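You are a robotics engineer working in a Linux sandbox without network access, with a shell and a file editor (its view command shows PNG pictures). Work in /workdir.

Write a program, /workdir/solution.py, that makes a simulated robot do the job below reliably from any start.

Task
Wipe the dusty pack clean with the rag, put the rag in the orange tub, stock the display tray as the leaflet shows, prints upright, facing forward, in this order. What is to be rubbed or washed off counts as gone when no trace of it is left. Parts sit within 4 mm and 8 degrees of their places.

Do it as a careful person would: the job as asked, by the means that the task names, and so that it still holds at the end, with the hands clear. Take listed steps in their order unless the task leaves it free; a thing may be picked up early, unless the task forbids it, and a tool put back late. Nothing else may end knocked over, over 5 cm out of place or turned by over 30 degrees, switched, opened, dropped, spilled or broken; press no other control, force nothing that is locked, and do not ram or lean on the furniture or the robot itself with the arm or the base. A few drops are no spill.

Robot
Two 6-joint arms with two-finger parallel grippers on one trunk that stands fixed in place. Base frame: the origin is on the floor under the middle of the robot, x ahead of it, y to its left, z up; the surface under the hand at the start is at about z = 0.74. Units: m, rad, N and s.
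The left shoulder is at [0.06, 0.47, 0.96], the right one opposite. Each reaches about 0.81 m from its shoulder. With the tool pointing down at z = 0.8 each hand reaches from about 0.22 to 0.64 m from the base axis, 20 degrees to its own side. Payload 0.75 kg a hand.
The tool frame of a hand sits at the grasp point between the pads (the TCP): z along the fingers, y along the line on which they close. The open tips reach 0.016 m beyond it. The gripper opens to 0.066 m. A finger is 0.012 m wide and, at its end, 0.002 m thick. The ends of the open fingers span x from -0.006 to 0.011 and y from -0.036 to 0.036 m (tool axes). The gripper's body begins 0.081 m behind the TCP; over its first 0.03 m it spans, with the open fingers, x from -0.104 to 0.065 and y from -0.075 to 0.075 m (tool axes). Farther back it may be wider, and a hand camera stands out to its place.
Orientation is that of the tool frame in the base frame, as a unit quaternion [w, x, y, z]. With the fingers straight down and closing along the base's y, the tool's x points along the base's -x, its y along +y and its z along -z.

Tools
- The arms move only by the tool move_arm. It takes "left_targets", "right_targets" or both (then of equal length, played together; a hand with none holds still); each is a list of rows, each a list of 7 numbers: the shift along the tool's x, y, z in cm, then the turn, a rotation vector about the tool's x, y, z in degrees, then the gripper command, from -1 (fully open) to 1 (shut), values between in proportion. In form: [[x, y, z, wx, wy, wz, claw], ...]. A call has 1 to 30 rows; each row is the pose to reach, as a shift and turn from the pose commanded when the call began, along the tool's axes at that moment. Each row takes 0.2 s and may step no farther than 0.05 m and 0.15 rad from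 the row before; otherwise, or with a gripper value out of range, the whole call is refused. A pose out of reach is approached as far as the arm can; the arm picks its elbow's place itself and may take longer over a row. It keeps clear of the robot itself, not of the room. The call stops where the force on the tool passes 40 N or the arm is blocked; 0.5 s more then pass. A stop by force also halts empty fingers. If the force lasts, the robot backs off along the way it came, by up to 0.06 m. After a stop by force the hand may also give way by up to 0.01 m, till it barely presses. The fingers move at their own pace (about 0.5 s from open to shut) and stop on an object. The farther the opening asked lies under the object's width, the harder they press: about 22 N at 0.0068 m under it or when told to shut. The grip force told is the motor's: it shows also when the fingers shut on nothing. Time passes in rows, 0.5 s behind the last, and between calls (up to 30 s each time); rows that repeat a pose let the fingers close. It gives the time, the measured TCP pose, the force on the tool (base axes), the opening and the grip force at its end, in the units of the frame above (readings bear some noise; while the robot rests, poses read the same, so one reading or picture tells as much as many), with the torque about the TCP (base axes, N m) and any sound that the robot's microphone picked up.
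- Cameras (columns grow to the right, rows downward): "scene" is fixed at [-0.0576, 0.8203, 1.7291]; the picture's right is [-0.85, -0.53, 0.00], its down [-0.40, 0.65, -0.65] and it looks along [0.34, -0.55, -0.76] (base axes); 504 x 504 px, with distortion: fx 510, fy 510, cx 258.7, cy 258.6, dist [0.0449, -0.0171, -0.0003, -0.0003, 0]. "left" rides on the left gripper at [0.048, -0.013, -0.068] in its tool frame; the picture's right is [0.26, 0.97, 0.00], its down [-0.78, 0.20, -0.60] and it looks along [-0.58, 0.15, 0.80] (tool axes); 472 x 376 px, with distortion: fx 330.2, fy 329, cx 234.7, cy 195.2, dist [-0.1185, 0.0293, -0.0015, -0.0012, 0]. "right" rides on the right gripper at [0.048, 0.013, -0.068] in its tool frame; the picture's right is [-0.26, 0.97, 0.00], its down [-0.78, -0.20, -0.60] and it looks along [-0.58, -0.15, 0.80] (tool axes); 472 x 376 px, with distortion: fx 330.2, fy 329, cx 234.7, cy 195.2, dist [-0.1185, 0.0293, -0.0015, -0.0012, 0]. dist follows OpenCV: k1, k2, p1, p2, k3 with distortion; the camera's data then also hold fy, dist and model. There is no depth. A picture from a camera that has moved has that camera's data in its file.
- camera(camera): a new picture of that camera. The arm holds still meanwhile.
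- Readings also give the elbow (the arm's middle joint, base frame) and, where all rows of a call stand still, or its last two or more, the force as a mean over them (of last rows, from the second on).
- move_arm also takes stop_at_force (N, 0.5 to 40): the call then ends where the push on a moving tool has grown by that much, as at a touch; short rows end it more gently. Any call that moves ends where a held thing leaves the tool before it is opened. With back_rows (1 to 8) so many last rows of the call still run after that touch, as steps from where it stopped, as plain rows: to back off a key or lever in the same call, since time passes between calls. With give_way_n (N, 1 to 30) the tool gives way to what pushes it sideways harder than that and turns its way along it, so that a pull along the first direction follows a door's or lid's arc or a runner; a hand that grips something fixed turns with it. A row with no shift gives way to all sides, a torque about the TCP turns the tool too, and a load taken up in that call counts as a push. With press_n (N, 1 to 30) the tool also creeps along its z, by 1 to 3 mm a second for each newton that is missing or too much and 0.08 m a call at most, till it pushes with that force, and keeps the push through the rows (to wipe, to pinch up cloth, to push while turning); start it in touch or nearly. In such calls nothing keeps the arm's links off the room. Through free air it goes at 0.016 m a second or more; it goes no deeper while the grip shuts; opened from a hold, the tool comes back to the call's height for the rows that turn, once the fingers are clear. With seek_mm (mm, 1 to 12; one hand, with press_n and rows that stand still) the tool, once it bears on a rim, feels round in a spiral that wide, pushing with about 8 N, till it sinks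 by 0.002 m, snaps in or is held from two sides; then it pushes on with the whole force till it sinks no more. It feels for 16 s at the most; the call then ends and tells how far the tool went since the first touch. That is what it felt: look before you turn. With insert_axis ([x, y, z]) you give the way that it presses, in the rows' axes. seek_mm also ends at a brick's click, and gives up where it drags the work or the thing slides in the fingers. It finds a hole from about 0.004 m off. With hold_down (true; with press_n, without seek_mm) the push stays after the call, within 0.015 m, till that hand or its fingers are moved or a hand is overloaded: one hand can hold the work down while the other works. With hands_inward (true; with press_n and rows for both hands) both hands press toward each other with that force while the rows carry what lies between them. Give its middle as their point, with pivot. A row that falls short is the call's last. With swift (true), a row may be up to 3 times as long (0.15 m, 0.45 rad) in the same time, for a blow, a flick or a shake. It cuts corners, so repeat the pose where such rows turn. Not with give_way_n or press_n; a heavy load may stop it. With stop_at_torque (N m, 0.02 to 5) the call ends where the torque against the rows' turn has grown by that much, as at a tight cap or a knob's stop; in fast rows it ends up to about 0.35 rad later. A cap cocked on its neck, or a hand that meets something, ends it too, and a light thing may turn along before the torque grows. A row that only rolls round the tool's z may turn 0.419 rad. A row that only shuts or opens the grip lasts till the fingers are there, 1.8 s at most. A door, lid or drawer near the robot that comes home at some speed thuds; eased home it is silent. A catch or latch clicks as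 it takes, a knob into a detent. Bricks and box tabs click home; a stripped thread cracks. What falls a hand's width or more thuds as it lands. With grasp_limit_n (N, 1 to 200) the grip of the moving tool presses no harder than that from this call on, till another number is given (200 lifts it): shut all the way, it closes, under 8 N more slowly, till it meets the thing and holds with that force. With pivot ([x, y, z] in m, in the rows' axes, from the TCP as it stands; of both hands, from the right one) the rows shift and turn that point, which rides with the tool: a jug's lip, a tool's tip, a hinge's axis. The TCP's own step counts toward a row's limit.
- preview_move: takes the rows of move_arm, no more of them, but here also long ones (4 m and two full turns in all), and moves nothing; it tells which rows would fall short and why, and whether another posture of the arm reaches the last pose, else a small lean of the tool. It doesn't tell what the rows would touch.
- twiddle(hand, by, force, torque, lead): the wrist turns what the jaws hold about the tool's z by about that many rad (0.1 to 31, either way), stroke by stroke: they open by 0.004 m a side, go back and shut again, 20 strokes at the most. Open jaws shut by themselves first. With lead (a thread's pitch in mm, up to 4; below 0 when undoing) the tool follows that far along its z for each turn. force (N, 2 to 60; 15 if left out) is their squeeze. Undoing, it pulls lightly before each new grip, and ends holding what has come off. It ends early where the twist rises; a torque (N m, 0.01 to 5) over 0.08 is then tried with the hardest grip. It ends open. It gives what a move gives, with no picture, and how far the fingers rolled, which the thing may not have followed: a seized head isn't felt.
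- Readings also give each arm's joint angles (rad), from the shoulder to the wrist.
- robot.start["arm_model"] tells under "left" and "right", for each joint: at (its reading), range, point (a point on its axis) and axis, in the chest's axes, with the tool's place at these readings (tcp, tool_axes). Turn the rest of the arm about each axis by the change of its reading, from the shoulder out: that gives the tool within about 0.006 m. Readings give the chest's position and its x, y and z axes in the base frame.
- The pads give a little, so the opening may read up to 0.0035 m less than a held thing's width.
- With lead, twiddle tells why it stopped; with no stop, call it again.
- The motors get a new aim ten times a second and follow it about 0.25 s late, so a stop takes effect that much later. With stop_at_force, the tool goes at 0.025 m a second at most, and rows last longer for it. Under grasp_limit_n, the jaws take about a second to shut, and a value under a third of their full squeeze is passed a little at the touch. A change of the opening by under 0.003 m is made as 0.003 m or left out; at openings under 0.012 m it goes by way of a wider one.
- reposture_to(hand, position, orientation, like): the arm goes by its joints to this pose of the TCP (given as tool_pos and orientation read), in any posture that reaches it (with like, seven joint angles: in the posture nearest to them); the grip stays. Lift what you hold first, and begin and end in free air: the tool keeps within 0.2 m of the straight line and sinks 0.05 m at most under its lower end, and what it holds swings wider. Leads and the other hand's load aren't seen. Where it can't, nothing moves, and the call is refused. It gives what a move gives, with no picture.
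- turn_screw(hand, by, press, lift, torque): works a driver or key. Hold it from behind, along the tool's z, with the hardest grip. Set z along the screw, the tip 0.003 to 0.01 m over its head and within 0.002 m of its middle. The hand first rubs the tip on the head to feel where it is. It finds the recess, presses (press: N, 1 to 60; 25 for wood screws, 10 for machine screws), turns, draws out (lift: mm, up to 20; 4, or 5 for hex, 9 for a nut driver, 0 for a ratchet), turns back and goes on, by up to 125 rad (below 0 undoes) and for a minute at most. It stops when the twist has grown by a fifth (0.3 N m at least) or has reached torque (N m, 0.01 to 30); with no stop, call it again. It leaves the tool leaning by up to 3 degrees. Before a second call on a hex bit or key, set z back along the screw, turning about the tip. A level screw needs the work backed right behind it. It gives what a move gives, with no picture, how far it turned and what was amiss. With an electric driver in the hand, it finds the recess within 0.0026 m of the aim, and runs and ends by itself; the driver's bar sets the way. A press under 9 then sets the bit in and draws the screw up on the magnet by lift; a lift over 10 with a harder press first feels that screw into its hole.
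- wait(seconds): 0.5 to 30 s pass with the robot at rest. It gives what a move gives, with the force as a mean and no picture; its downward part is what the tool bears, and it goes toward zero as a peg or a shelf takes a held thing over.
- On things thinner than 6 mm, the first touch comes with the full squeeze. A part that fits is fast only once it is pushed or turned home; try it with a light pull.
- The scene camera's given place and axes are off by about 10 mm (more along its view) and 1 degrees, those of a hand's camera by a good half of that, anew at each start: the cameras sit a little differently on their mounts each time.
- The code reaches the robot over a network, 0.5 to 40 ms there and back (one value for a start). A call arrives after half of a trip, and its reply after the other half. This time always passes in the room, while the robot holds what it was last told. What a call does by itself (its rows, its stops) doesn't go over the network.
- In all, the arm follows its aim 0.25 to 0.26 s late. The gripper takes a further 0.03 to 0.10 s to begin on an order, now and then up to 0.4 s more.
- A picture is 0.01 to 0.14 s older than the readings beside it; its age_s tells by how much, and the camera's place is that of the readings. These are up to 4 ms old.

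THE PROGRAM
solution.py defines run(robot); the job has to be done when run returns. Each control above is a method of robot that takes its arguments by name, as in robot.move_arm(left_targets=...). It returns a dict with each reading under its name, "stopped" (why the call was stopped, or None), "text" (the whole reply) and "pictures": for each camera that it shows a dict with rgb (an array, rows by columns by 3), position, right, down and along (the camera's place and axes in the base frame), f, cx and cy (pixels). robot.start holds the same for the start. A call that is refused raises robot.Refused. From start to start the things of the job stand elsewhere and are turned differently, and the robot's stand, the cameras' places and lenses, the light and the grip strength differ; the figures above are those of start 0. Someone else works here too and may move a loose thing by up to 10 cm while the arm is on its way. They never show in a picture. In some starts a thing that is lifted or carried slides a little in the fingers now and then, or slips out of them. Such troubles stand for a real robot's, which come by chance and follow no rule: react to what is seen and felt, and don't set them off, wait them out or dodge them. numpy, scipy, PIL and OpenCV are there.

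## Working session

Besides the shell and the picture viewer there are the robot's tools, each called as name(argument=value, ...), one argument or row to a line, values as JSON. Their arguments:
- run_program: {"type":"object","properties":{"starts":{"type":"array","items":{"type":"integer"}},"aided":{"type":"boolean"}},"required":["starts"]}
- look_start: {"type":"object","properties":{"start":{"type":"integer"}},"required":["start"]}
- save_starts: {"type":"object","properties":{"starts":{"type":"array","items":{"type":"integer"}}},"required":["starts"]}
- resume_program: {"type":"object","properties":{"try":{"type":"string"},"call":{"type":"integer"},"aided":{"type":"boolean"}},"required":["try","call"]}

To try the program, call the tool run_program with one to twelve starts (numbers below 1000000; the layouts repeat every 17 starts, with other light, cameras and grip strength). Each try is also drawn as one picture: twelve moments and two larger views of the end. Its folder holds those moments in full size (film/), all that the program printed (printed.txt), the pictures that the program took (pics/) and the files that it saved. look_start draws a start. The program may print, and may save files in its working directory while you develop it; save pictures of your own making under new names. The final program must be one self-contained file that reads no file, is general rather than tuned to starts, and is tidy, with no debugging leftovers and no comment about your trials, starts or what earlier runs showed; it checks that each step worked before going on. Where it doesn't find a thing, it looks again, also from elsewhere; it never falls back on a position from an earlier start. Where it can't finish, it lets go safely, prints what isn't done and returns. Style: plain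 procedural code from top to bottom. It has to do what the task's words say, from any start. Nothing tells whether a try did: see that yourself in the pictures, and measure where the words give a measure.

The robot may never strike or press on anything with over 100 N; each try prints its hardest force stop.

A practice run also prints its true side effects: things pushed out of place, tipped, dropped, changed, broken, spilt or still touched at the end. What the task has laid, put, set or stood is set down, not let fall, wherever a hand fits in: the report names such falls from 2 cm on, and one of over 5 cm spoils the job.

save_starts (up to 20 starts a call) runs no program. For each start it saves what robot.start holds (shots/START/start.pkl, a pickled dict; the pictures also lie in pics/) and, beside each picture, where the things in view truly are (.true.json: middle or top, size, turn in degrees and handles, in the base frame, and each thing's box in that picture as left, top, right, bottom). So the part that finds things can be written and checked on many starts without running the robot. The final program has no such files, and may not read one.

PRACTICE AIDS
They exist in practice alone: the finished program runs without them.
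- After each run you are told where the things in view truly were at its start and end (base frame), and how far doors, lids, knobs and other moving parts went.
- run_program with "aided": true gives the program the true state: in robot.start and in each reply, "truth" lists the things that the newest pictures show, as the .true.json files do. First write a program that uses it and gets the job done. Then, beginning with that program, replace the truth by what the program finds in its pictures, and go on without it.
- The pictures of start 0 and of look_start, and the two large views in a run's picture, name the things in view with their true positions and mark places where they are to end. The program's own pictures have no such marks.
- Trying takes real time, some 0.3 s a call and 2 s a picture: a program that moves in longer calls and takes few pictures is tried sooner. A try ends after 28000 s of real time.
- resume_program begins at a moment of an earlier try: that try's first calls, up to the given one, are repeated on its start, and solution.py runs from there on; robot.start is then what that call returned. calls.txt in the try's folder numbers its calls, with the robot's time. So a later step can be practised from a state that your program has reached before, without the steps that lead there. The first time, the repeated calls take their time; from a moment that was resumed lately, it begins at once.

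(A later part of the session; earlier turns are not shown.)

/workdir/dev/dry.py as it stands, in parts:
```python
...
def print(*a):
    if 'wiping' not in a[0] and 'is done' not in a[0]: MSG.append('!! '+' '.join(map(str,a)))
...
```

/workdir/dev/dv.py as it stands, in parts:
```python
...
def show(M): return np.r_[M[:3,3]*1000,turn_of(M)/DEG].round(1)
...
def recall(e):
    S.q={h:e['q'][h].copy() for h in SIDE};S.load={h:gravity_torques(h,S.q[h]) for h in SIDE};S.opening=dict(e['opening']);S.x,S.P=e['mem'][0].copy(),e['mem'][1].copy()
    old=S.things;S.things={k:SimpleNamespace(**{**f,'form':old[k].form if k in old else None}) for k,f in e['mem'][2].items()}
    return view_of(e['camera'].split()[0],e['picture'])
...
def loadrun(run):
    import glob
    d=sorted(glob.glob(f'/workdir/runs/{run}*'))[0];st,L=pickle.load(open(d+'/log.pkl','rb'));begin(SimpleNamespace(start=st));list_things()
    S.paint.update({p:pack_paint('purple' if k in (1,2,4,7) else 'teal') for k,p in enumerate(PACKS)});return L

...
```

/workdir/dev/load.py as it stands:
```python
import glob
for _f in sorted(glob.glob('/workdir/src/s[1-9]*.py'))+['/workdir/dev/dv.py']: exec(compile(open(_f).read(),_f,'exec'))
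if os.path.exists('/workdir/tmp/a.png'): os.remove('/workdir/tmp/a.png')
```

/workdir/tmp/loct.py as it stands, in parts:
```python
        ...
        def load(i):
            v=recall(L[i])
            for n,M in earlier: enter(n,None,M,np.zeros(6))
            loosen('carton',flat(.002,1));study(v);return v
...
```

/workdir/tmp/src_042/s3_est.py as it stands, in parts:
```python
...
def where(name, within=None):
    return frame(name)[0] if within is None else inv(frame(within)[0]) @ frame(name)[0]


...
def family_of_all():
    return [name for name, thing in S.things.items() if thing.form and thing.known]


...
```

```bash
cd /workdir && cat src/s4_motion.py
```

```text
# ---------------------------------------------------------------- room for the arms

def skin(x0, x1, y0, y1, z0, z1, gap=14):
    """Points on a box given in mm."""
    axes = [np.linspace(a, b, int(np.ceil((b - a) / gap)) + 1) for a, b in ((x0, x1), (y0, y1), (z0, z1))]
    grid = np.stack(np.meshgrid(*axes), -1).reshape(-1, 3)
    return grid[((grid == (x0, y0, z0)) | (grid == (x1, y1, z1))).any(1)] / 1000


BODY = {hand: np.vstack([skin(-20, 20, -75, 75, -112, -81), skin(-106, -50, -23, 23, -150, -108),
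                         skin(30, 64, -13 * side - 12, -13 * side + 12, -88, -64),
                         skin(-32, 32, -28, 28, -215, -81, 20)]) for hand, side in SIDE.items()}
FINGER = np.array([(x, y, z) for z in (16, 8, 0, -10, -22, -36, -50, -66, -80) for t in [min(16 - z, 80) / 46]
                   for x in (-1.5 - 16 * t, 3.5 - 3 * t, 8.6 + 9.3 * t) for y in (4.3 * t, 1.6 + 20 * t)]) / 1000


def true_tool(hand, q):
    M = chain(hand, q + joint_errors(hand, gravity_torques(hand, q)))[0]
    return where(hand + " base") @ M @ nudge(S.x[S.things[hand].at])


def angles_for(hand, M, near=None):
    """Motor angles that truly bring the tool to M, or None."""
    q = solve(hand, inv(where(hand + " base")) @ M @ inv(nudge(S.x[S.things[hand].at])), near)
    if q is not None:
        q = q - joint_errors(hand, gravity_torques(hand, q))
        if (q > LOWEST + 0.04).all() and (q < HIGHEST - 0.02).all() and 0.42 < q[2] < 2.85 and q[4] > 0.12:
            return q
    return None


def nearest_angles(hand, M, near=None):
    """As angles_for, but a pose just beyond the reach is drawn in toward the shoulder."""
    inward = unit(SHOULDER[hand] - apply(M, (0, 0, -HAND)))
    for short in (0, 0.001, 0.002, 0.004, 0.007, 0.011):
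        q = angles_for(hand, pose(short * inward) @ M, near)
        if q is not None:
            return q
    return None


def hand_points(hand, opening, load=True):
    """Points, in the tool's frame, on the hand and on what it holds."""
    points = [BODY[hand]] + [(FINGER + (0, opening / 2, 0)) * (1, side, 1) for side in (-1, 1)]
    for name in family(hand) if load else []:
        if name not in fingers(hand):
            points.append(apply(where(name, hand), S.things[name].form.skin))
    return np.vstack(points)


def obstacles(hand, skip=(), arms=True):
    """What stands in this hand's way: the things it does not hold, and the other arm."""
    things = [(inv(where(name)), S.things[name].form) for name in family_of_all()
              if name not in (*skip, *fingers(OTHER[hand])) and not rides_with(name, hand)]
    return things, arm_points(OTHER[hand], S.q[OTHER[hand]], S.opening[OTHER[hand]]) if arms else None


def arm_points(hand, q, opening):
    """Points on a hand, and points along the middle of its arm's links."""
    joints = chain(hand, q)[1]
    return (apply(true_tool(hand, q), hand_points(hand, opening, False)),
            np.vstack([np.linspace(joints[0], joints[2], 9), np.linspace(joints[2], joints[4], 11)]))


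def clearance(hand, q, points, around, close=0.0):
    """The least distance of the hand and forearm from the table and the obstacles.

    The ends of the fingers may come closer than the rest by that much."""
    things, other = around
    joints = chain(hand, q)[1]
    X = np.vstack([apply(true_tool(hand, q), points), np.linspace(joints[2], joints[4], 11)])
    thick = np.r_[-close * (points[:, 2] > -0.04), np.full(11, 0.04)]
    least = min((X[:, 2] - thick).min() - S.floor, cdist(X[:-11], np.linspace(joints[0], joints[2], 7)).min() - 0.05)
    for into, form in things:
        local = apply(into, X)
        near = norm(local - form.middle, axis=1) - thick < form.radius + min(least, 0.04)
        if near.any():
            gaps = (form.solid[..., :3] @ local[near].T + form.solid[..., 3:]).max(1).min(0)
            least = min(least, (gaps - thick[near]).min())
    if other:
        least = min(least, (cdist(X, other[1]).min(1) - thick).min() - 0.04)
        if norm(X.mean(0) - other[0].mean(0)) < 0.5:
            least = min(least, (cdist(X, other[0]).min(1) - thick).min() - 0.003)
    return least


# ---------------------------------------------------------------- moving

SAG = np.array([0, 2.7, 3, 14, 11, 0]) / 1000
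FRICTION = np.array([5, 3, 2.5, 2.3, 1.8, 5]) / 1000
LOADED_FRICTION = np.array([0, 1.2, 1.3, 0, 0, 0]) / 1000


def aim_for(hand, q):
    """The angles to command so that the soft joints come to rest at q."""
    load = gravity_torques(hand, q)
    return q - SAG * load + S.heading[hand] * (FRICTION + LOADED_FRICTION * abs(load)) + S.trim[hand]


def take_control(hand):
    """Command the pose the hand is in, so that the command is known."""
    S.goal[hand], S.heading[hand], S.trim[hand] = S.q[hand].copy(), np.zeros(6), np.zeros(6)
    aim = aim_for(hand, S.q[hand])
    S.aim[hand] = chain(hand, aim)[0]
    try:
        note_reply(S.robot.reposture_to(hand=hand, position=S.aim[hand][:3, 3].tolist(),
                                        orientation=to_quaternion(S.aim[hand]), like=np.insert(aim, 2, 0).tolist()))
        S.adrift.discard(hand)
    except S.robot.Refused:
        S.adrift.add(hand)


def send(hand, aims, grips=None, **options):
    """Play tool poses as rows, cut to the size and number that a call takes."""
    rows, last = [], S.aim[hand]
    for aim, opening in zip(aims, grips or [S.grip[hand]] * len(aims)):
        d = nudge_of(inv(last) @ aim)
        count = int(max(norm(d[:3]) / 0.048, norm(d[3:]) / 0.14)) + 1
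        rows += [(last @ nudge(d * (k + 1) / count), opening) for k in range(count)]
        last = aim
    while rows:
        targets = []
        while rows and len(targets) < 30:
            d = nudge_of(inv(S.aim[hand]) @ rows[0][0])
            if norm(d[3:]) > 2.8:
                break
            last, S.grip[hand] = rows.pop(0)
            targets.append([*(d[:3] * 100).tolist(), *(d[3:] / DEG).tolist(), 1 - S.grip[hand] / 0.033])
        reply = S.robot.move_arm(**{hand + "_targets": targets}, **options)
        S.aim[hand] = last
        note_reply(reply)
        if reply["stopped"] or "out of reach" in reply["text"]:
            take_control(hand)
            if "left the tool" in reply["text"]:
                raise Dropped(hand)
            raise Trouble(f"the {hand} arm has " + ("met something" if reply["stopped"] else "fallen short"))
    if hand in S.adrift:
        take_control(hand)


def follow(hand, path, opening=None):
    """Run through motor angles, one set a row."""
    aims = []
    for q in path:
        step = q - S.goal[hand]
        S.heading[hand] = np.clip(S.heading[hand] + step / 0.0015, -1, 1)
        S.trim[hand] *= np.exp(-abs(step).sum() / 0.3)
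        S.goal[hand] = q
        aims.append(chain(hand, aim_for(hand, q))[0])
    send(hand, aims, None if opening is None else [opening] * len(aims))


def set_grip(hand, opening):
    send(hand, [S.aim[hand]] * 2, [opening] * 2)


def pinch(hand, force):
    """Shut the fingers with at most that force; gives the opening they stop at."""
    S.wide[hand] = S.grip[hand]
    send(hand, [S.aim[hand]] * 2, [0] * 2, grasp_limit_n=force)
    return S.opening[hand]


def line(hand, goal, speed, start=None):
    """Motor angles along a straight line of the tool, or None where it leaves the reach."""
    q = S.goal[hand] if start is None else start
    A = true_tool(hand, q)
    d = nudge_of(inv(A) @ goal)
    count = int(max(norm(d[:3]), 0.25 * norm(d[3:])) / (0.2 * speed)) + 1
    path = [q]
    for k in range(count):
        q = nearest_angles(hand, A @ nudge(d * (k + 1) / count), path[-1])
        if q is None or abs(q - path[-1]).max() > 0.5:
            return None
        path.append(q)
    return path[1:]


def glide(hand, goals, speed=0.06, opening=None):
    """Move the tool in straight lines through true poses."""
    path = [S.goal[hand]]
    for goal in goals:
        part = line(hand, goal, speed, path[-1])
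        if part is None:
            raise Trouble(f"the {hand} arm cannot reach that far")
        path += part
    follow(hand, path[1:], opening)


def settle(hand, goal, point=(0, 0, 0), within=0.0012, tries=4):
    """Correct the joints until a point that rides with the tool is where the goal puts it."""
    for k in range(tries + 1):
        miss = norm(apply(where(hand), point) - apply(goal, point))
        q = angles_for(hand, goal, S.goal[hand])
        if miss < within or k == tries or q is None:
            return miss
        error = q - S.q[hand]
        reverse = (error * S.heading[hand] < 0) & (abs(error) > 0.002)
        S.heading[hand] = np.where(reverse, np.sign(error), S.heading[hand])
        S.trim[hand] += np.clip(np.where(reverse, 0.3, 0.7) * (S.goal[hand] - S.q[hand]), -0.015, 0.015)
        S.goal[hand] = q
        send(hand, [chain(hand, aim_for(hand, q))[0]])


def swing(corners):
    """Motor angles along straight lines in joint space, gentle at the ends of each."""
    path = []
    for a, b in zip(corners, corners[1:]):
        count = int(max(abs(b - a)[:3].max() / 0.055, abs(b - a)[3:].sum() / 0.12)) + 1
        path += [a + (b - a) * (k + 1) / count for k in range(count)]
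    return path


def route(hand, q, opening=None, margin=0.02, detours=0):
    """A clear way to these motor angles: straight, over the things, or by one of so many random detours."""
    start = S.goal[hand]
    points = hand_points(hand, max(S.opening[hand], opening or 0))
    around = obstacles(hand)
    ends = [clearance(hand, end, points, around) - 0.002 for end in (start, q)]
    up, fold = np.array([0, -1, 0, 0, 1, 0]), np.array([0, -1, 0.8, 0, 0.2, 0])
    rises = [up * 0, up * 0.1, up * 0.2, fold * 0.3, up * 0.35, fold * 0.3 + up * 0.2, up * 0.5, fold * 0.6 + up * 0.3]
    swerves = RANDOM.normal(size=(detours, 2, 6)) * np.linspace(0.1, 0.5, detours)[:, None, None] + fold * 0.15
    for rise in rises + list(swerves):
        lifted = np.clip(np.array([start, q]) + rise, LOWEST + (0.1, 0.1, 0.45, 0.1, 2, 0.1), HIGHEST - 0.1)
        path = swing([start, *lifted, q] if rise.any() else [start, q])
        for step in path:
            need = min(margin, ends[0] + 0.04 * abs(step - start).max(), ends[1] + 0.04 * abs(step - q).max())
            if clearance(hand, step, points, around) < need:
                break
        else:
            return path
    return None


def travel(hand, M, opening=None):
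    q = nearest_angles(hand, M)
    for margin, detours in ((0.02, 0), (0.012, 0), (0.015, 150), (0.005, 150)) if q is not None else ():
        path = route(hand, q, opening, margin, detours)
        if path:
            return follow(hand, path, opening)
    raise Trouble(f"no clear way for the {hand} arm")


def resting(hand):
    return shift(0.33, 0.47 * SIDE[hand], 1.06) @ DOWN


def park(hand):
    if abs(where(hand) - resting(hand)).max() > 0.05:
        travel(hand, resting(hand))


def withdraw(hand):
    """Open an empty hand and take it out from among the things."""
    if S.grip[hand] == 0:
        set_grip(hand, S.wide[hand])
    if clearance(hand, S.goal[hand], hand_points(hand, S.opening[hand]), obstacles(hand)) < 0.02:
        follow(hand, line(hand, where(hand) @ shift(z=-0.05), 0.06) or line(hand, shift(z=0.04) @ where(hand), 0.06) or [])
    park(hand)


def slant(azimuth, dip):
    """The direction with that bearing, that many degrees below the level."""
    return np.array([np.cos(azimuth) * np.cos(dip * DEG), np.sin(azimuth) * np.cos(dip * DEG), -np.sin(dip * DEG)])


def strain(q):
    """How awkward a posture is."""
    return (4 * max(0.9 - q[2], 0) + 2 * max(0.5 - q[4], 0) + 2 * max(q[4] - 1.9, 0)
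            + max(abs(q[3]) - 1.0, 0) + 2 * max(abs(q[5]) - 2.4, 0))


def aim_camera(hand, target, distance, direction, opening=0.066):
    """Bring the hand's camera to see the target along that direction, clear of the fingers."""
    C = where(hand + " camera", hand)
    sight = C[:3, :3] @ unit(np.array([0, -0.2 if opening > 0.05 else -0.33, 1]))
    axis = np.cross(sight, direction)
    level = turn(unit(axis) * np.arctan2(norm(axis), sight @ direction))
    choices = []
    for roll in np.arange(0, 360, 15) * DEG:
        R = turn(direction * roll) @ level
        q = angles_for(hand, pose(target - distance * direction - R @ C[:3, 3], R))
        if q is not None:
            choices.append((strain(q) + 0.25 * abs(q - S.goal[hand]).sum() + 2 * R[2, 2], tuple(q)))
    points, around = hand_points(hand, opening), obstacles(hand)
    for _, q in sorted(choices)[:8]:
        if clearance(hand, np.array(q), points, around) > 0.025:
            path = route(hand, np.array(q), opening)
            if path:
                follow(hand, path + path[-1:], opening if opening > 0.05 else None)
                return True
    return False
```

```bash
cd /workdir && grep -n "" runs/042_start99/calls.txt | sed -n 686,722p | cut -c1-330
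```

```text
686:686 1460.9 s move_arm
687:687 1463.9 s move_arm
688:688 1463.9 s camera
689:689 1474.7 s move_arm
690:690 1474.7 s camera
691:691 1478.3 s move_arm
692:692 1479.2 s move_arm
693:693 1479.2 s camera
694:694 1480.1 s move_arm
695:695 1480.8 s move_arm
696:696 1481.9 s move_arm
697:697 1482.7 s move_arm
698:698 1483.8 s move_arm
699:699 1485.5 s move_arm
700:700 1492.2 s move_arm
701:701 1492.9 s reposture_to
702:702 1493.7 s move_arm
703:703 1494.5 s reposture_to
704:704 1495.4 s move_arm
705:705 1496.2 s reposture_to
706:706 1497.7 s move_arm
707:707 1499.1 s move_arm
708:708 1499.8 s reposture_to
709:709 1500.5 s move_arm
710:710 1501.3 s reposture_to
711:711 1502.0 s move_arm
712:712 1502.8 s reposture_to
713:713 1504.7 s move_arm
714:714 1511.7 s move_arm
715:715 1516.2 s move_arm
716:716 1520.0 s move_arm
717:717 1521.1 s move_arm
718:718 1522.7 s move_arm
719:719 1529.1 s move_arm
720:720 1530.8 s move_arm
721:721 1530.8 s camera
```

View /workdir/runs/042_start99/film.png

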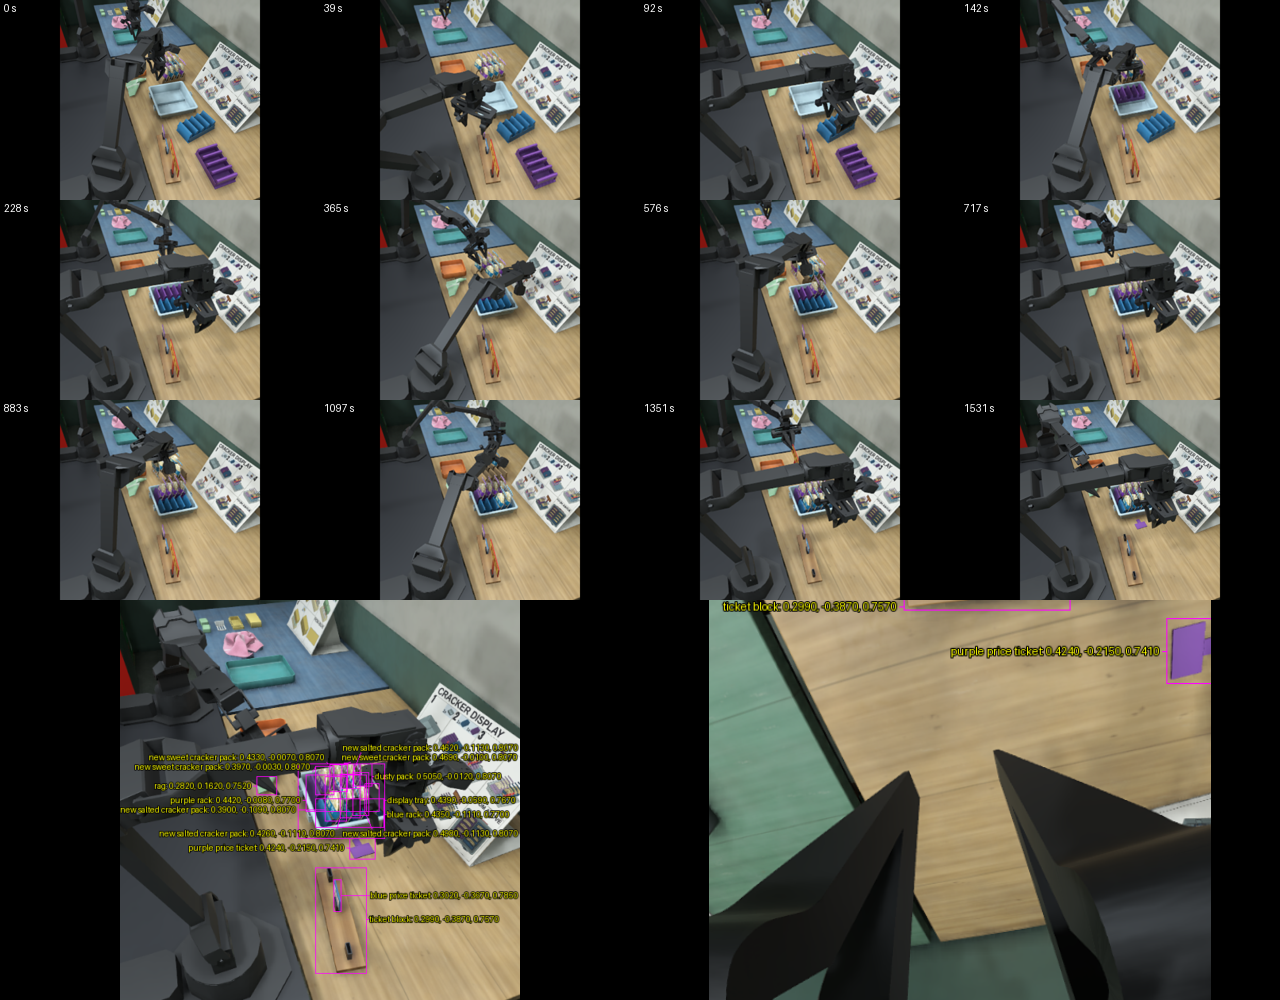

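View /workdir/runs/042_start92/film.png

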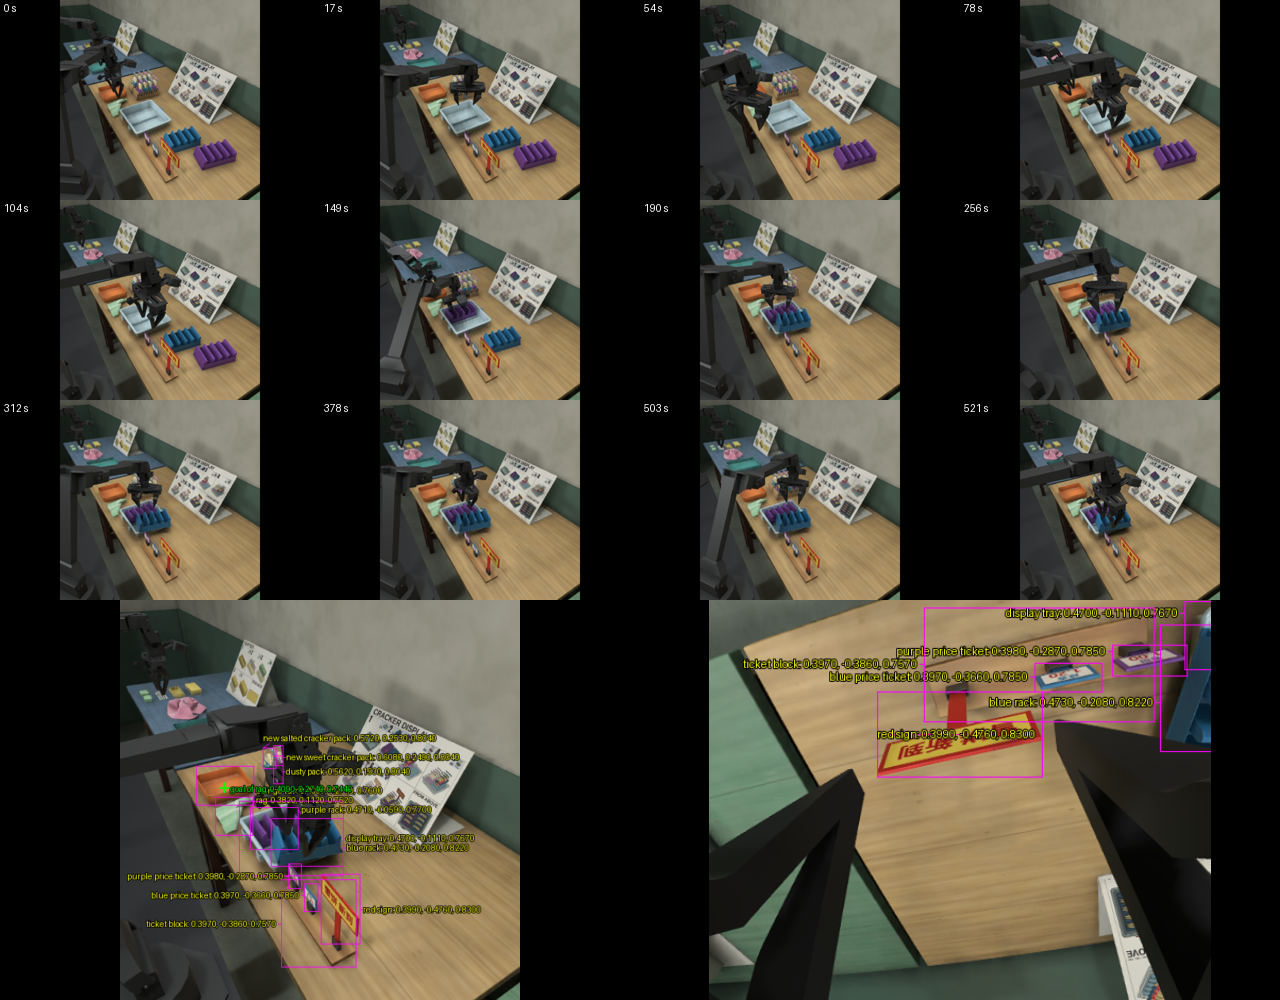

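```bash
cd /workdir && grep -v front runs/042_start92/notes.txt | cut -c1-200 | head -24; cat > tmp/q99.py <<'E'
exec(open('dev/load.py').read())
L=loadrun('042_start99')
for i in range(171,len(L)):
    e=L[i];v=recall(e);print(i,e['tag'],e['camera'],show(where('left')),show(where('right')),e['q']['left'].round(2))
print([ (k,str(v)[:400]) for k,v in L[-1]['reply'].items() if k=='text'])
for n in family_of_all(): print(n,end=' ')
E
python3 tmp/q99.py; grep -n "stand" src/*.py | head -20
```

```text
[110s r108 n32 c63] purple {'0': -2.0, '1': 2.0, '2': 2.0, '3': -1.95, '4': 2.0, '5': -2.0, '6': -2.0, '7': 1.97} | op 66.0 66.0
[150s r147 n41 c95] rack down [-0.3  2.6  1.   1.3  0.3  0.1] | op 66.0 52.6
[154s r151 n43 c100] rests purple rack [(85, np.float64(0.9294117647058824)), (102, np.float64(0.9607843137254902))] [-0.2  1.1  0.  -0.  -0.  -0.1] | op 66.0 64.6
[181s r173 n47 c114] !! set_rack: Dropped: right | op 66.0 0.0
[181s r173 n47 c114] forget blue rack [ 466.6 -185.3  864.     0.2   -0.1  -90.8] | op 66.0 0.0
[281s r273 n81 c182] !! set_rack: Moved: blue rack | op 66.0 63.8
[281s r273 n81 c182] forget blue rack [ 503.1 -213.7  743.     0.     0.  -105.3] | op 66.0 63.8
[411s r396 n125 c269] !! set_rack: Moved: blue rack | op 66.0 63.8
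[411s r396 n125 c269] forget blue rack [ 503.3 -213.4  743.     0.     0.  -105.2] | op 66.0 63.8
[485s r474 n149 c317] !! set_rack: Moved: blue rack | op 66.0 63.8
[485s r474 n149 c317] forget blue rack [ 526.5 -230.   743.     0.     0.    75. ] | op 66.0 63.8
[516s r503 n157 c334] !! set_rack: Moved: blue rack | op 66.0 63.8
[516s r503 n157 c334] forget blue rack [ 526.1 -231.   743.     0.     0.    74.9] | op 66.0 63.8
[521s r507 n157 c335] !! Not done: set the blue rack, stock purple pack 1, stock purple pack 2, stock purple pack 3, stock purple pack 4, stock blue pack 1, stock blue pack 2, stock blue pack 3, put t
[521s r507 n157 c336] final pa? ra1.0 pa? pa? ti? ra? pa? pa? pa? ti? si? | op 66.0 63.8
[521s r507 n157 c336] end cpu 64 | op 66.0 63.8
171 close_on<pick_card right camera [ 330.3  469.8 1060.1    0.1  180.     0.1] [ 307.5 -276.   840.1 -117.7  135.5   -1.3] [-0.02 -0.29  1.87  0.03  1.56 -0.05]
172 views_round<locate right camera [ 329.4  470.2 1059.8    0.1  180.    -0.1] [ 260.2 -279.5  952.2   37.4 -168.     3.7] [-0.02 -0.29  1.88  0.03  1.56 -0.05]
173 views_round<locate right camera [ 329.   470.3 1059.8    0.1  180.    -0.1] [ 301.  -328.8  950.9   89.2 -143.5   -6.2] [-0.02 -0.29  1.88  0.03  1.56 -0.05]
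174 views_round<locate left camera [ 273.6 -207.8  933.7  133.5  -75.4   52.2] [ 331.3 -472.  1064.9   -0.3  179.4    0.1] [ 1.31  1.    0.53 -0.26  0.94 -2.79]
175 look<check right camera [ 274.6 -209.7  933.4  133.4  -75.5   52.5] [ 235.2 -370.4  985.5  -49.2  171.6   11.6] [ 1.32  1.02  0.49 -0.26  0.96 -2.8 ]
176 close_on<pick_card right camera [ 279.6 -201.6  909.1  137.   -75.1   49.3] [ 318.1 -281.4  847.5 -114.2  136.2   -1.6] [ 1.3   1.05  0.5  -0.25  0.98 -2.79]
[('text', 't: 1479.2\nleft_tool_pos: [0.286, -0.199, 0.9087]\nleft_orientation: [0.141, 0.825, -0.463, 0.293]\nleft_force: [-1.9, 10.2, -11.0]\nleft_ft_torque: [-1.0, 0.24, 0.45]\nleft_opening: 0.066\nleft_grip_force: 1.1\nleft_joint angles: [1.304, 1.047, 0.0, 0.497, -0.251, 0.979, -2.787]\nleft_elbow: [0.136, 0.1911, 1.059]\nright_tool_pos: [0.323, -0.2763, 0.8481]\nright_orientation: [0.032, -0.639, 0.769, -0.006]\n')]
stand left finger -1 left finger 1 right finger -1 right finger 1 tray tub leaflet blue rack purple rack block carton pack 0 pack 1 pack 2 pack 3 pack 4 pack 5 pack 6 pack 7 sign purple ticket blue ticket src/s2_shapes.py:130:def stand_shape():
src/s2_shapes.py:131:    """The robot's own stand and the feet of its arms, in the base frame; the arms refuse to come close to them."""
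src/s3_est.py:117:    enter("stand", None, np.eye(4), np.zeros(6), stand_shape())
src/s3_est.py:375:    """Whether the picture bears out these things' poses as they stand."""
src/s3_est.py:403:    """The best places and yaws of a standing thing, by the colours of its members' silhouettes."""
src/s4_motion.py:53:    """What stands in this hand's way: the things it does not hold, and the other arm."""
src/s5_find.py:91:    """The score, place and yaw of a standing thing's best match in a view."""
src/s5_find.py:107:    """Fit a standing thing that may have shifted and turned by so much."""
src/s5_find.py:193:    """Find a standing thing afresh: where it was last seen, by the scene camera, or by sweeping the table."""
src/s5_find.py:228:    """Fit all standing things that show; gives the names of those that fit."""
src/s5_find.py:234:    """Look at a standing thing, and find it again if it is no longer where it was."""
src/s5_find.py:277:    standpoints = [(0, 55), (-35, 48), (30, 48)]
src/s5_find.py:281:        for turned, dip in standpoints[first:] + standpoints[:first]:
src/s5_find.py:296:    """Learn where everything stands, and by that how the joints are off."""
src/s6_grip.py:132:    """Fit a thing at rest; break off where the view shows that a standing one has been moved by more than so much."""
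src/s6_grip.py:182:    Goes from one standpoint to the next as long as it is asked to."""
src/s6_grip.py:183:    standpoints = [(35, 32, 0.25), (10, 32, 0.25), (50, 32, 0.25), (20, 42, 0.25), (35, 45, 0.27), (60, 25, 0.25),
src/s6_grip.py:186:    for aside, dip, distance in standpoints:
src/s6_grip.py:192:    """Measure, from the next standpoint that serves, how a thing sits in the fingers."""
src/s6_grip.py:257:    """Drag a standing thing over the table, then see where it is."""
```

```bash
cd /workdir && cat src/s5_find.py
```

```text
# ---------------------------------------------------------------- finding the things

ANY_YAW, FACING = np.arange(0, 360, 7.5), np.arange(-135, -44, 3)
STANDING = {  # the hand that looks, from how far, yaws to try, turns that look alike, outline samples needed
    "tray": ("right", 0.33, ANY_YAW, (0, 90, 180, 270), 100),
    "blue rack": ("right", 0.28, ANY_YAW, (0, 180), 70),
    "purple rack": ("right", 0.28, ANY_YAW, (0, 180), 70),
    "block": ("right", 0.3, FACING, (0,), 25),
    "tub": ("left", 0.28, ANY_YAW[:12], (0,), 60),
    "carton": ("left", 0.33, np.arange(-130, -25, 1.5), (0,), 60),
}
PACKS = [f"pack {k}" for k in range(8)]
CARDS = {"sign": (90, 65, 100, 150), "purple ticket": (-100, 28, 25, 60),  # holder's x, half width, plate's bottom, top
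         "blue ticket": (-20, 28, 25, 60)}
INK = {"purple": "purple", "blue": "teal", "sign": "sign"}
TABLE_MIDDLE, TABLE_HALF = (0.52, -0.11), (0.32, 0.6)
SWEEP = {"left": [(0.54, 0.2), (0.35, 0.3), (0.6, 0.42), (0.5, 0.0), (0.32, 0.08)],
         "right": [(0.32, -0.42), (0.45, -0.4), (0.48, -0.12), (0.58, -0.4), (0.45, -0.62), (0.33, -0.2)]}
LIKELY = 0.03
TRAY_FLOOR = 0.003
REVERSED = shift(y=0.0082) @ rz(np.pi)


def slot(k, x=0.0):
    """How a pack rests in the k-th slot from the front of a rack, or of the carton's lane at x."""
    return shift(x, 0.036 * k - 0.0444, 0.0622) @ rx(-15.5 * DEG)


def holder(name):
    return shift(CARDS[name][0] / 1000, 0, 0.015)


def enter_in_block(name):
    enter(name, "block", holder(name), spread_of(0.0006, (2, 1, 1.5)))
    S.things[name].form = card_shape("sign" if name == "sign" else "cool", *CARDS[name][1:])


def list_things():
    """Enter every thing of the job with its shape, none of them found yet."""
    holders = [box(x - 12, x + 12, -4, 4, 12, 33) for x, *_ in CARDS.values()]
    forms = {"tray": tray_shape(), "tub": tub_shape(), "leaflet": leaflet_shape(),
             "blue rack": shape("blue", rack_parts()), "purple rack": shape("purple", rack_parts()),
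             "block": shape(None, [], [box(-120, 120, -30, 30, 0, 12)] + holders),
             "carton": shape(None, [], rack_parts(-50) + rack_parts(50))}
    for name, form in forms.items():
        enter(name, None, on_table(*TABLE_MIDDLE, 0), np.zeros(6), form)
    for k, name in enumerate(PACKS):
        enter(name, "carton", slot(k % 4, 0.05 if k > 3 else -0.05),
              spread_of((0.001, 0.0007, 0.0003), (1, 0.3, 0.5)), pack_shape())
    for name, (_, *size) in CARDS.items():
        S.paint[name] = card_paint(*(("red", "yellow") if name == "sign" else (INK[name.split()[0]], "paper")), *size)
        enter_in_block(name)
    for name in forms:
        mark(name, False)


def mark(root, known):
    for name, thing in S.things.items():
        if rides_with(name, root):
            thing.known = known


def members(root):
    """The parts of a thing, itself among them, whose outlines can be fitted."""
    return [name for name, thing in S.things.items() if rides_with(name, root) and thing.form and thing.form.outlined]


def held(hand):
    return [name for name in family(hand) if name not in fingers(hand)] + ["rag"] * (hand == "left" and S.rag_held)


def free_hand(hand):
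    return OTHER[hand] if held(hand) else hand


def put(name, x, y, yaw, spread):
    """Stand a thing on the table, or a rack on the tray's floor."""
    M = on_table(x, y, yaw)
    in_tray = "rack" in name and (abs((inv(where("tray")) @ M)[:2, 3]) < 0.1).all()
    enter(name, None, M @ shift(z=TRAY_FLOOR * in_tray), spread)
    mark(name, True)


def middle_of(name):
    return np.mean([apply(where(member), S.things[member].form.middle) for member in members(name)], 0)


def seek(view, name, reach, yaws, cell):
    """The score, place and yaw of a standing thing's best match in a view."""
    if name == "carton":
        return search(view, name, members(name), reach, yaws * DEG, 0.002)[0]
    return search(view, name, members(name)[:1], reach, yaws * DEG, cell)[0]


def guess(view, name, reach, yaws):
    """Move a lost thing to its likeliest place in this view; gives how likely that is."""
    score, x, y, yaw = seek(view, name, reach, yaws, 0.006)
    if score > LIKELY:
        put(name, x, y, yaw, flat(0.03, 10))
        mark(name, False)
    return score


def relock(view, name, reach, degrees):
    """Fit a standing thing that may have shifted and turned by so much."""
    memory, offsets = remember(), steps_to(reach, 0.002 if reach < 0.03 else 0.004)
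    turns = [rz(angle) for angle in steps_to(degrees, 1.5 if reach < 0.03 else 3) * DEG]
    for D in best_matches(view, name, members(name), turns, grid(offsets, offsets, [0]), 0.002)[:2]:
        M = where(name) @ D
        put(name, *M[:2, 3], yaw_of(M), flat(0.004, 2))
        loosen(S.things[view.camera].parent or view.camera, spread_of(0.001, 0.2))
        for pack in set(members(name)) & set(PACKS):
            loosen(pack, spread_of((0.001, 0.0004, 0.0004), (0.6, 0.3, 0.4)))
        score = lock_on(view, members(name), STANDING[name][4] / 2, [7, 7, 5, 5, 3, 3, 3])
        if score:
            return score
        restore(memory)
    return 0


def acquire(view, name, reach=0.15):
    """Seek a thing round its supposed place, and fit each of the poses that look alike."""
    _, _, yaws, alike, least = STANDING[name]
    if name == "tray" and len(members(name)) > 1:
        return relock(view, name, 0.12, 24)
    _, x, y, yaw = seek(view, name, reach, yaws, 0.003)
    memory, fits = remember(), []
    for turned in alike:
        put(name, x, y, yaw + turned * DEG, flat(0.04, 20))
        spans = [5, 5, 4, 4, 3, 3, 3] if name == "carton" else [14, 14, 10, 10, 7, 7, 5, 5, 3, 3, 3]
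        fits.append((lock_on(view, members(name), least, spans) * agreement(view, members(name))[1] ** 2, remember()))
        restore(memory)
    score, fitted = max(fits, key=lambda fit: fit[0])
    if score:
        restore(fitted)
    return score


def look(hand, name, turned=0, dip=62, farther=1.0, target=None):
    """Aim a hand's camera at a thing, about along its bearing from the shoulder, and take a picture."""
    target = middle_of(name) if target is None else target
    bearing = np.arctan2(*(target - SHOULDER[hand])[1::-1])
    if name == "carton":
        bearing, dip = 0.7 * wrap(yaw_of(where(name)) + np.pi / 2) + (0.8 if hand == "right" else -0.2), dip - 12
    distance = STANDING[name][1] * farther if name in STANDING else 0.28 * farther
    for more, steeper, scale in ((0, 0, 1), (0, -14, 1.1), (0, 15, 1), (25, -5, 1.1), (-25, -5, 1.1), (0, 27, 1.2), (0, -22, 1.4)):
        if aim_camera(hand, target, distance * scale, slant(bearing + (turned + more) * DEG, dip + steeper)):
            break
    return snap(hand)


def tell_front(hand, name):
    """A rack looks much the same from behind: look at it from the side until the lean of its fins is plain."""
    off = np.arctan2(*(middle_of(name) - SHOULDER[hand])[1::-1]) - yaw_of(where(name))
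    lead = 0
    for turned in sorted((0, 25, -25, 50, -50), key=lambda turned: abs(turned) / 90 - min(abs(np.cos(off + turned * DEG)), 0.8)):
        view = look(hand, name, turned, 55)
        memory, here, fits = remember(), where(name), []
        for M in (here, here @ REVERSED):
            put(name, *M[:2, 3], yaw_of(M), flat(0.004, 2))
            loosen(hand, spread_of(0.001, 0.2))
            adjust(view, [name], [10, 7, 7, 5, 5, 3, 3, 3])
            count, share = agreement(view, [name])
            fits.append((share * min(count / 100, 1), share, remember()))
            restore(memory)
        lead += (fits[0][1] - fits[1][1]) * min(fits[0][0], fits[1][0])
        _, share, fitted = fits[int(lead < 0)]
        if share > 0.8:
            restore(fitted)
            lead = abs(lead)
        note("front", name, turned, f"{fits[0][1]:.2f} {fits[1][1]:.2f} {lead:.2f}")
        if lead > 0.12:
            return


def single_out(view):
    """Break off if the carton fits this view once one of its packs is left out: that pack has shifted."""
    memory, packs, fits = remember(), members("carton"), []
    for pack in packs * (len(packs) > 1):
        hand_to(pack, None, np.zeros(6))
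        if relock(view, "carton", 0.016, 7):
            fits.append((agreement(view, members("carton"))[1], pack, remember()))
        restore(memory)
    share, pack, fitted = max(fits, key=lambda fit: fit[0], default=(0, None, None))
    if share > 0.75:
        restore(fitted)
        raise Lost(pack)


def find(name):
    """Find a standing thing afresh: where it was last seen, by the scene camera, or by sweeping the table."""
    hand, yaws, before = free_hand(STANDING[name][0]), STANDING[name][2], where(name)
    hints = ["last seen"] * (name in S.home) + ["scene"] * (name not in ("block", "carton")) + SWEEP[hand]
    if where(hand)[2, 3] < TABLE + 0.2:
        park(hand)
    S.floor = TABLE + 0.15
    try:
        for hint in hints:
            mark(name, False)
            if hint != "last seen":
                put(name, *(TABLE_MIDDLE if hint == "scene" else hint), -np.pi / 2, flat(0.1, 30))
                mark(name, False)
                view = snap("scene") if hint == "scene" else look(hand, name, 0, 66, 1.3, np.array([*hint, 0.8]))
                if guess(view, name, TABLE_HALF if hint == "scene" else 0.3, yaws) < LIKELY:
                    continue
            for turned in (0, -30, 30):
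                view = look(hand, name, turned)
                if acquire(view, name):
                    study(view, [name])
                    if "rack" in name:
                        tell_front(hand, name)
                    S.home[name] = where(name) @ inv(before) @ S.home.get(name, before)
                    return
                if name == "carton" and hint == "last seen":
                    single_out(view)
                if guess(view, name, 0.2, yaws) < LIKELY:
                    break
    finally:
        S.floor = TABLE + 0.15 * (not all(S.things[other].known for other in STANDING))
    put(name, *before[:2, 3], yaw_of(before), flat(0.03, 10))
    mark(name, False)
    raise Trouble(f"the {name} is nowhere to be seen")


def study(view, skip=()):
    """Fit all standing things that show; gives the names of those that fit."""
    return [name for name in STANDING if name in skip or (S.things[name].known and S.things[name].parent is None
            and lock_on(view, members(name), STANDING[name][4] / 2))]


def check(name, hand=None, turned=0, dip=62):
    """Look at a standing thing, and find it again if it is no longer where it was."""
    if not members(name):
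        return
    view = look(hand or free_hand(STANDING[name][0]), name, turned, dip)
    if lock_on(view, members(name), STANDING[name][4] / 2) or relock(view, name, 0.016, 7):
        study(view, [name])
    else:
        find(name)


def find_leaflet(view):
    mark("leaflet", guess(view, "leaflet", TABLE_HALF, FACING) > 0.4)


def mount_camera(hand, pictures):
    """Find from the fingers how a hand's camera sits; they alone are dark in all its pictures."""
    view = view_of(hand, {**pictures[-1], "rgb": np.max([picture["rgb"] for picture in pictures], 0)})
    enter(view.camera, hand, S.mount[hand], np.zeros(6))
    shifts = grid(steps_to(0.027, 0.0015), steps_to(0.018, 0.0015), steps_to(0.027, 0.003))
    D = best_matches(view, hand, fingers(hand), [np.eye(4)], shifts, 0.001)[0]
    enter(view.camera, hand, inv(D) @ S.mount[hand], spread_of((0.004, 0.004, 0.008), 0.4))
    adjust(view, fingers(hand), [14, 14, 10, 7, 5, 4, 3, 3])
    return agreement(view, fingers(hand))[1] > 0.9


def calibrate():
    """Learn how the hands' cameras sit."""
    start = S.robot.start
    S.floor = TABLE + 0.15
    find_leaflet(view_of("scene", start["pictures"]["scene"]))
    for hand in SIDE:
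        take_control(hand)
    for hand in SIDE:
        pictures = [start["pictures"][hand]]
        for turned in (25, -25, 50):
            travel(hand, resting(hand) @ rz(turned * DEG))
            pictures.append(snap(hand).picture)
            if mount_camera(hand, pictures):
                break


def align_arms():
    """Let the left camera see the tray too, until three views in a row agree with the right arm's reckoning."""
    standpoints = [(0, 55), (-35, 48), (30, 48)]
    for first in range(3):
        park("right")
        memory = remember()
        for turned, dip in standpoints[first:] + standpoints[:first]:
            view = look("left", "tray", turned, dip)
            if not lock_on(view, ["tray"], 80) or agreement(view, ["tray"])[1] < 0.75:
                break
            study(view, ["tray"])
        else:
            return
        note("not aligned", first, turned)
        park("left")
        restore(memory)
        find("tray")
    raise Trouble("the two arms do not agree on the tray's place")


def survey():
    """Learn where everything stands, and by that how the joints are off."""
    for name in [name for name in STANDING if not S.things[name].known]:
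        if name == "tub":
            align_arms()
        find(name)
        check(name, turned=30, dip=52)
    park("left")
    view = snap("scene")
    if study(view):
        find_leaflet(view)
    S.home = {name: where(name) for name in STANDING}
```

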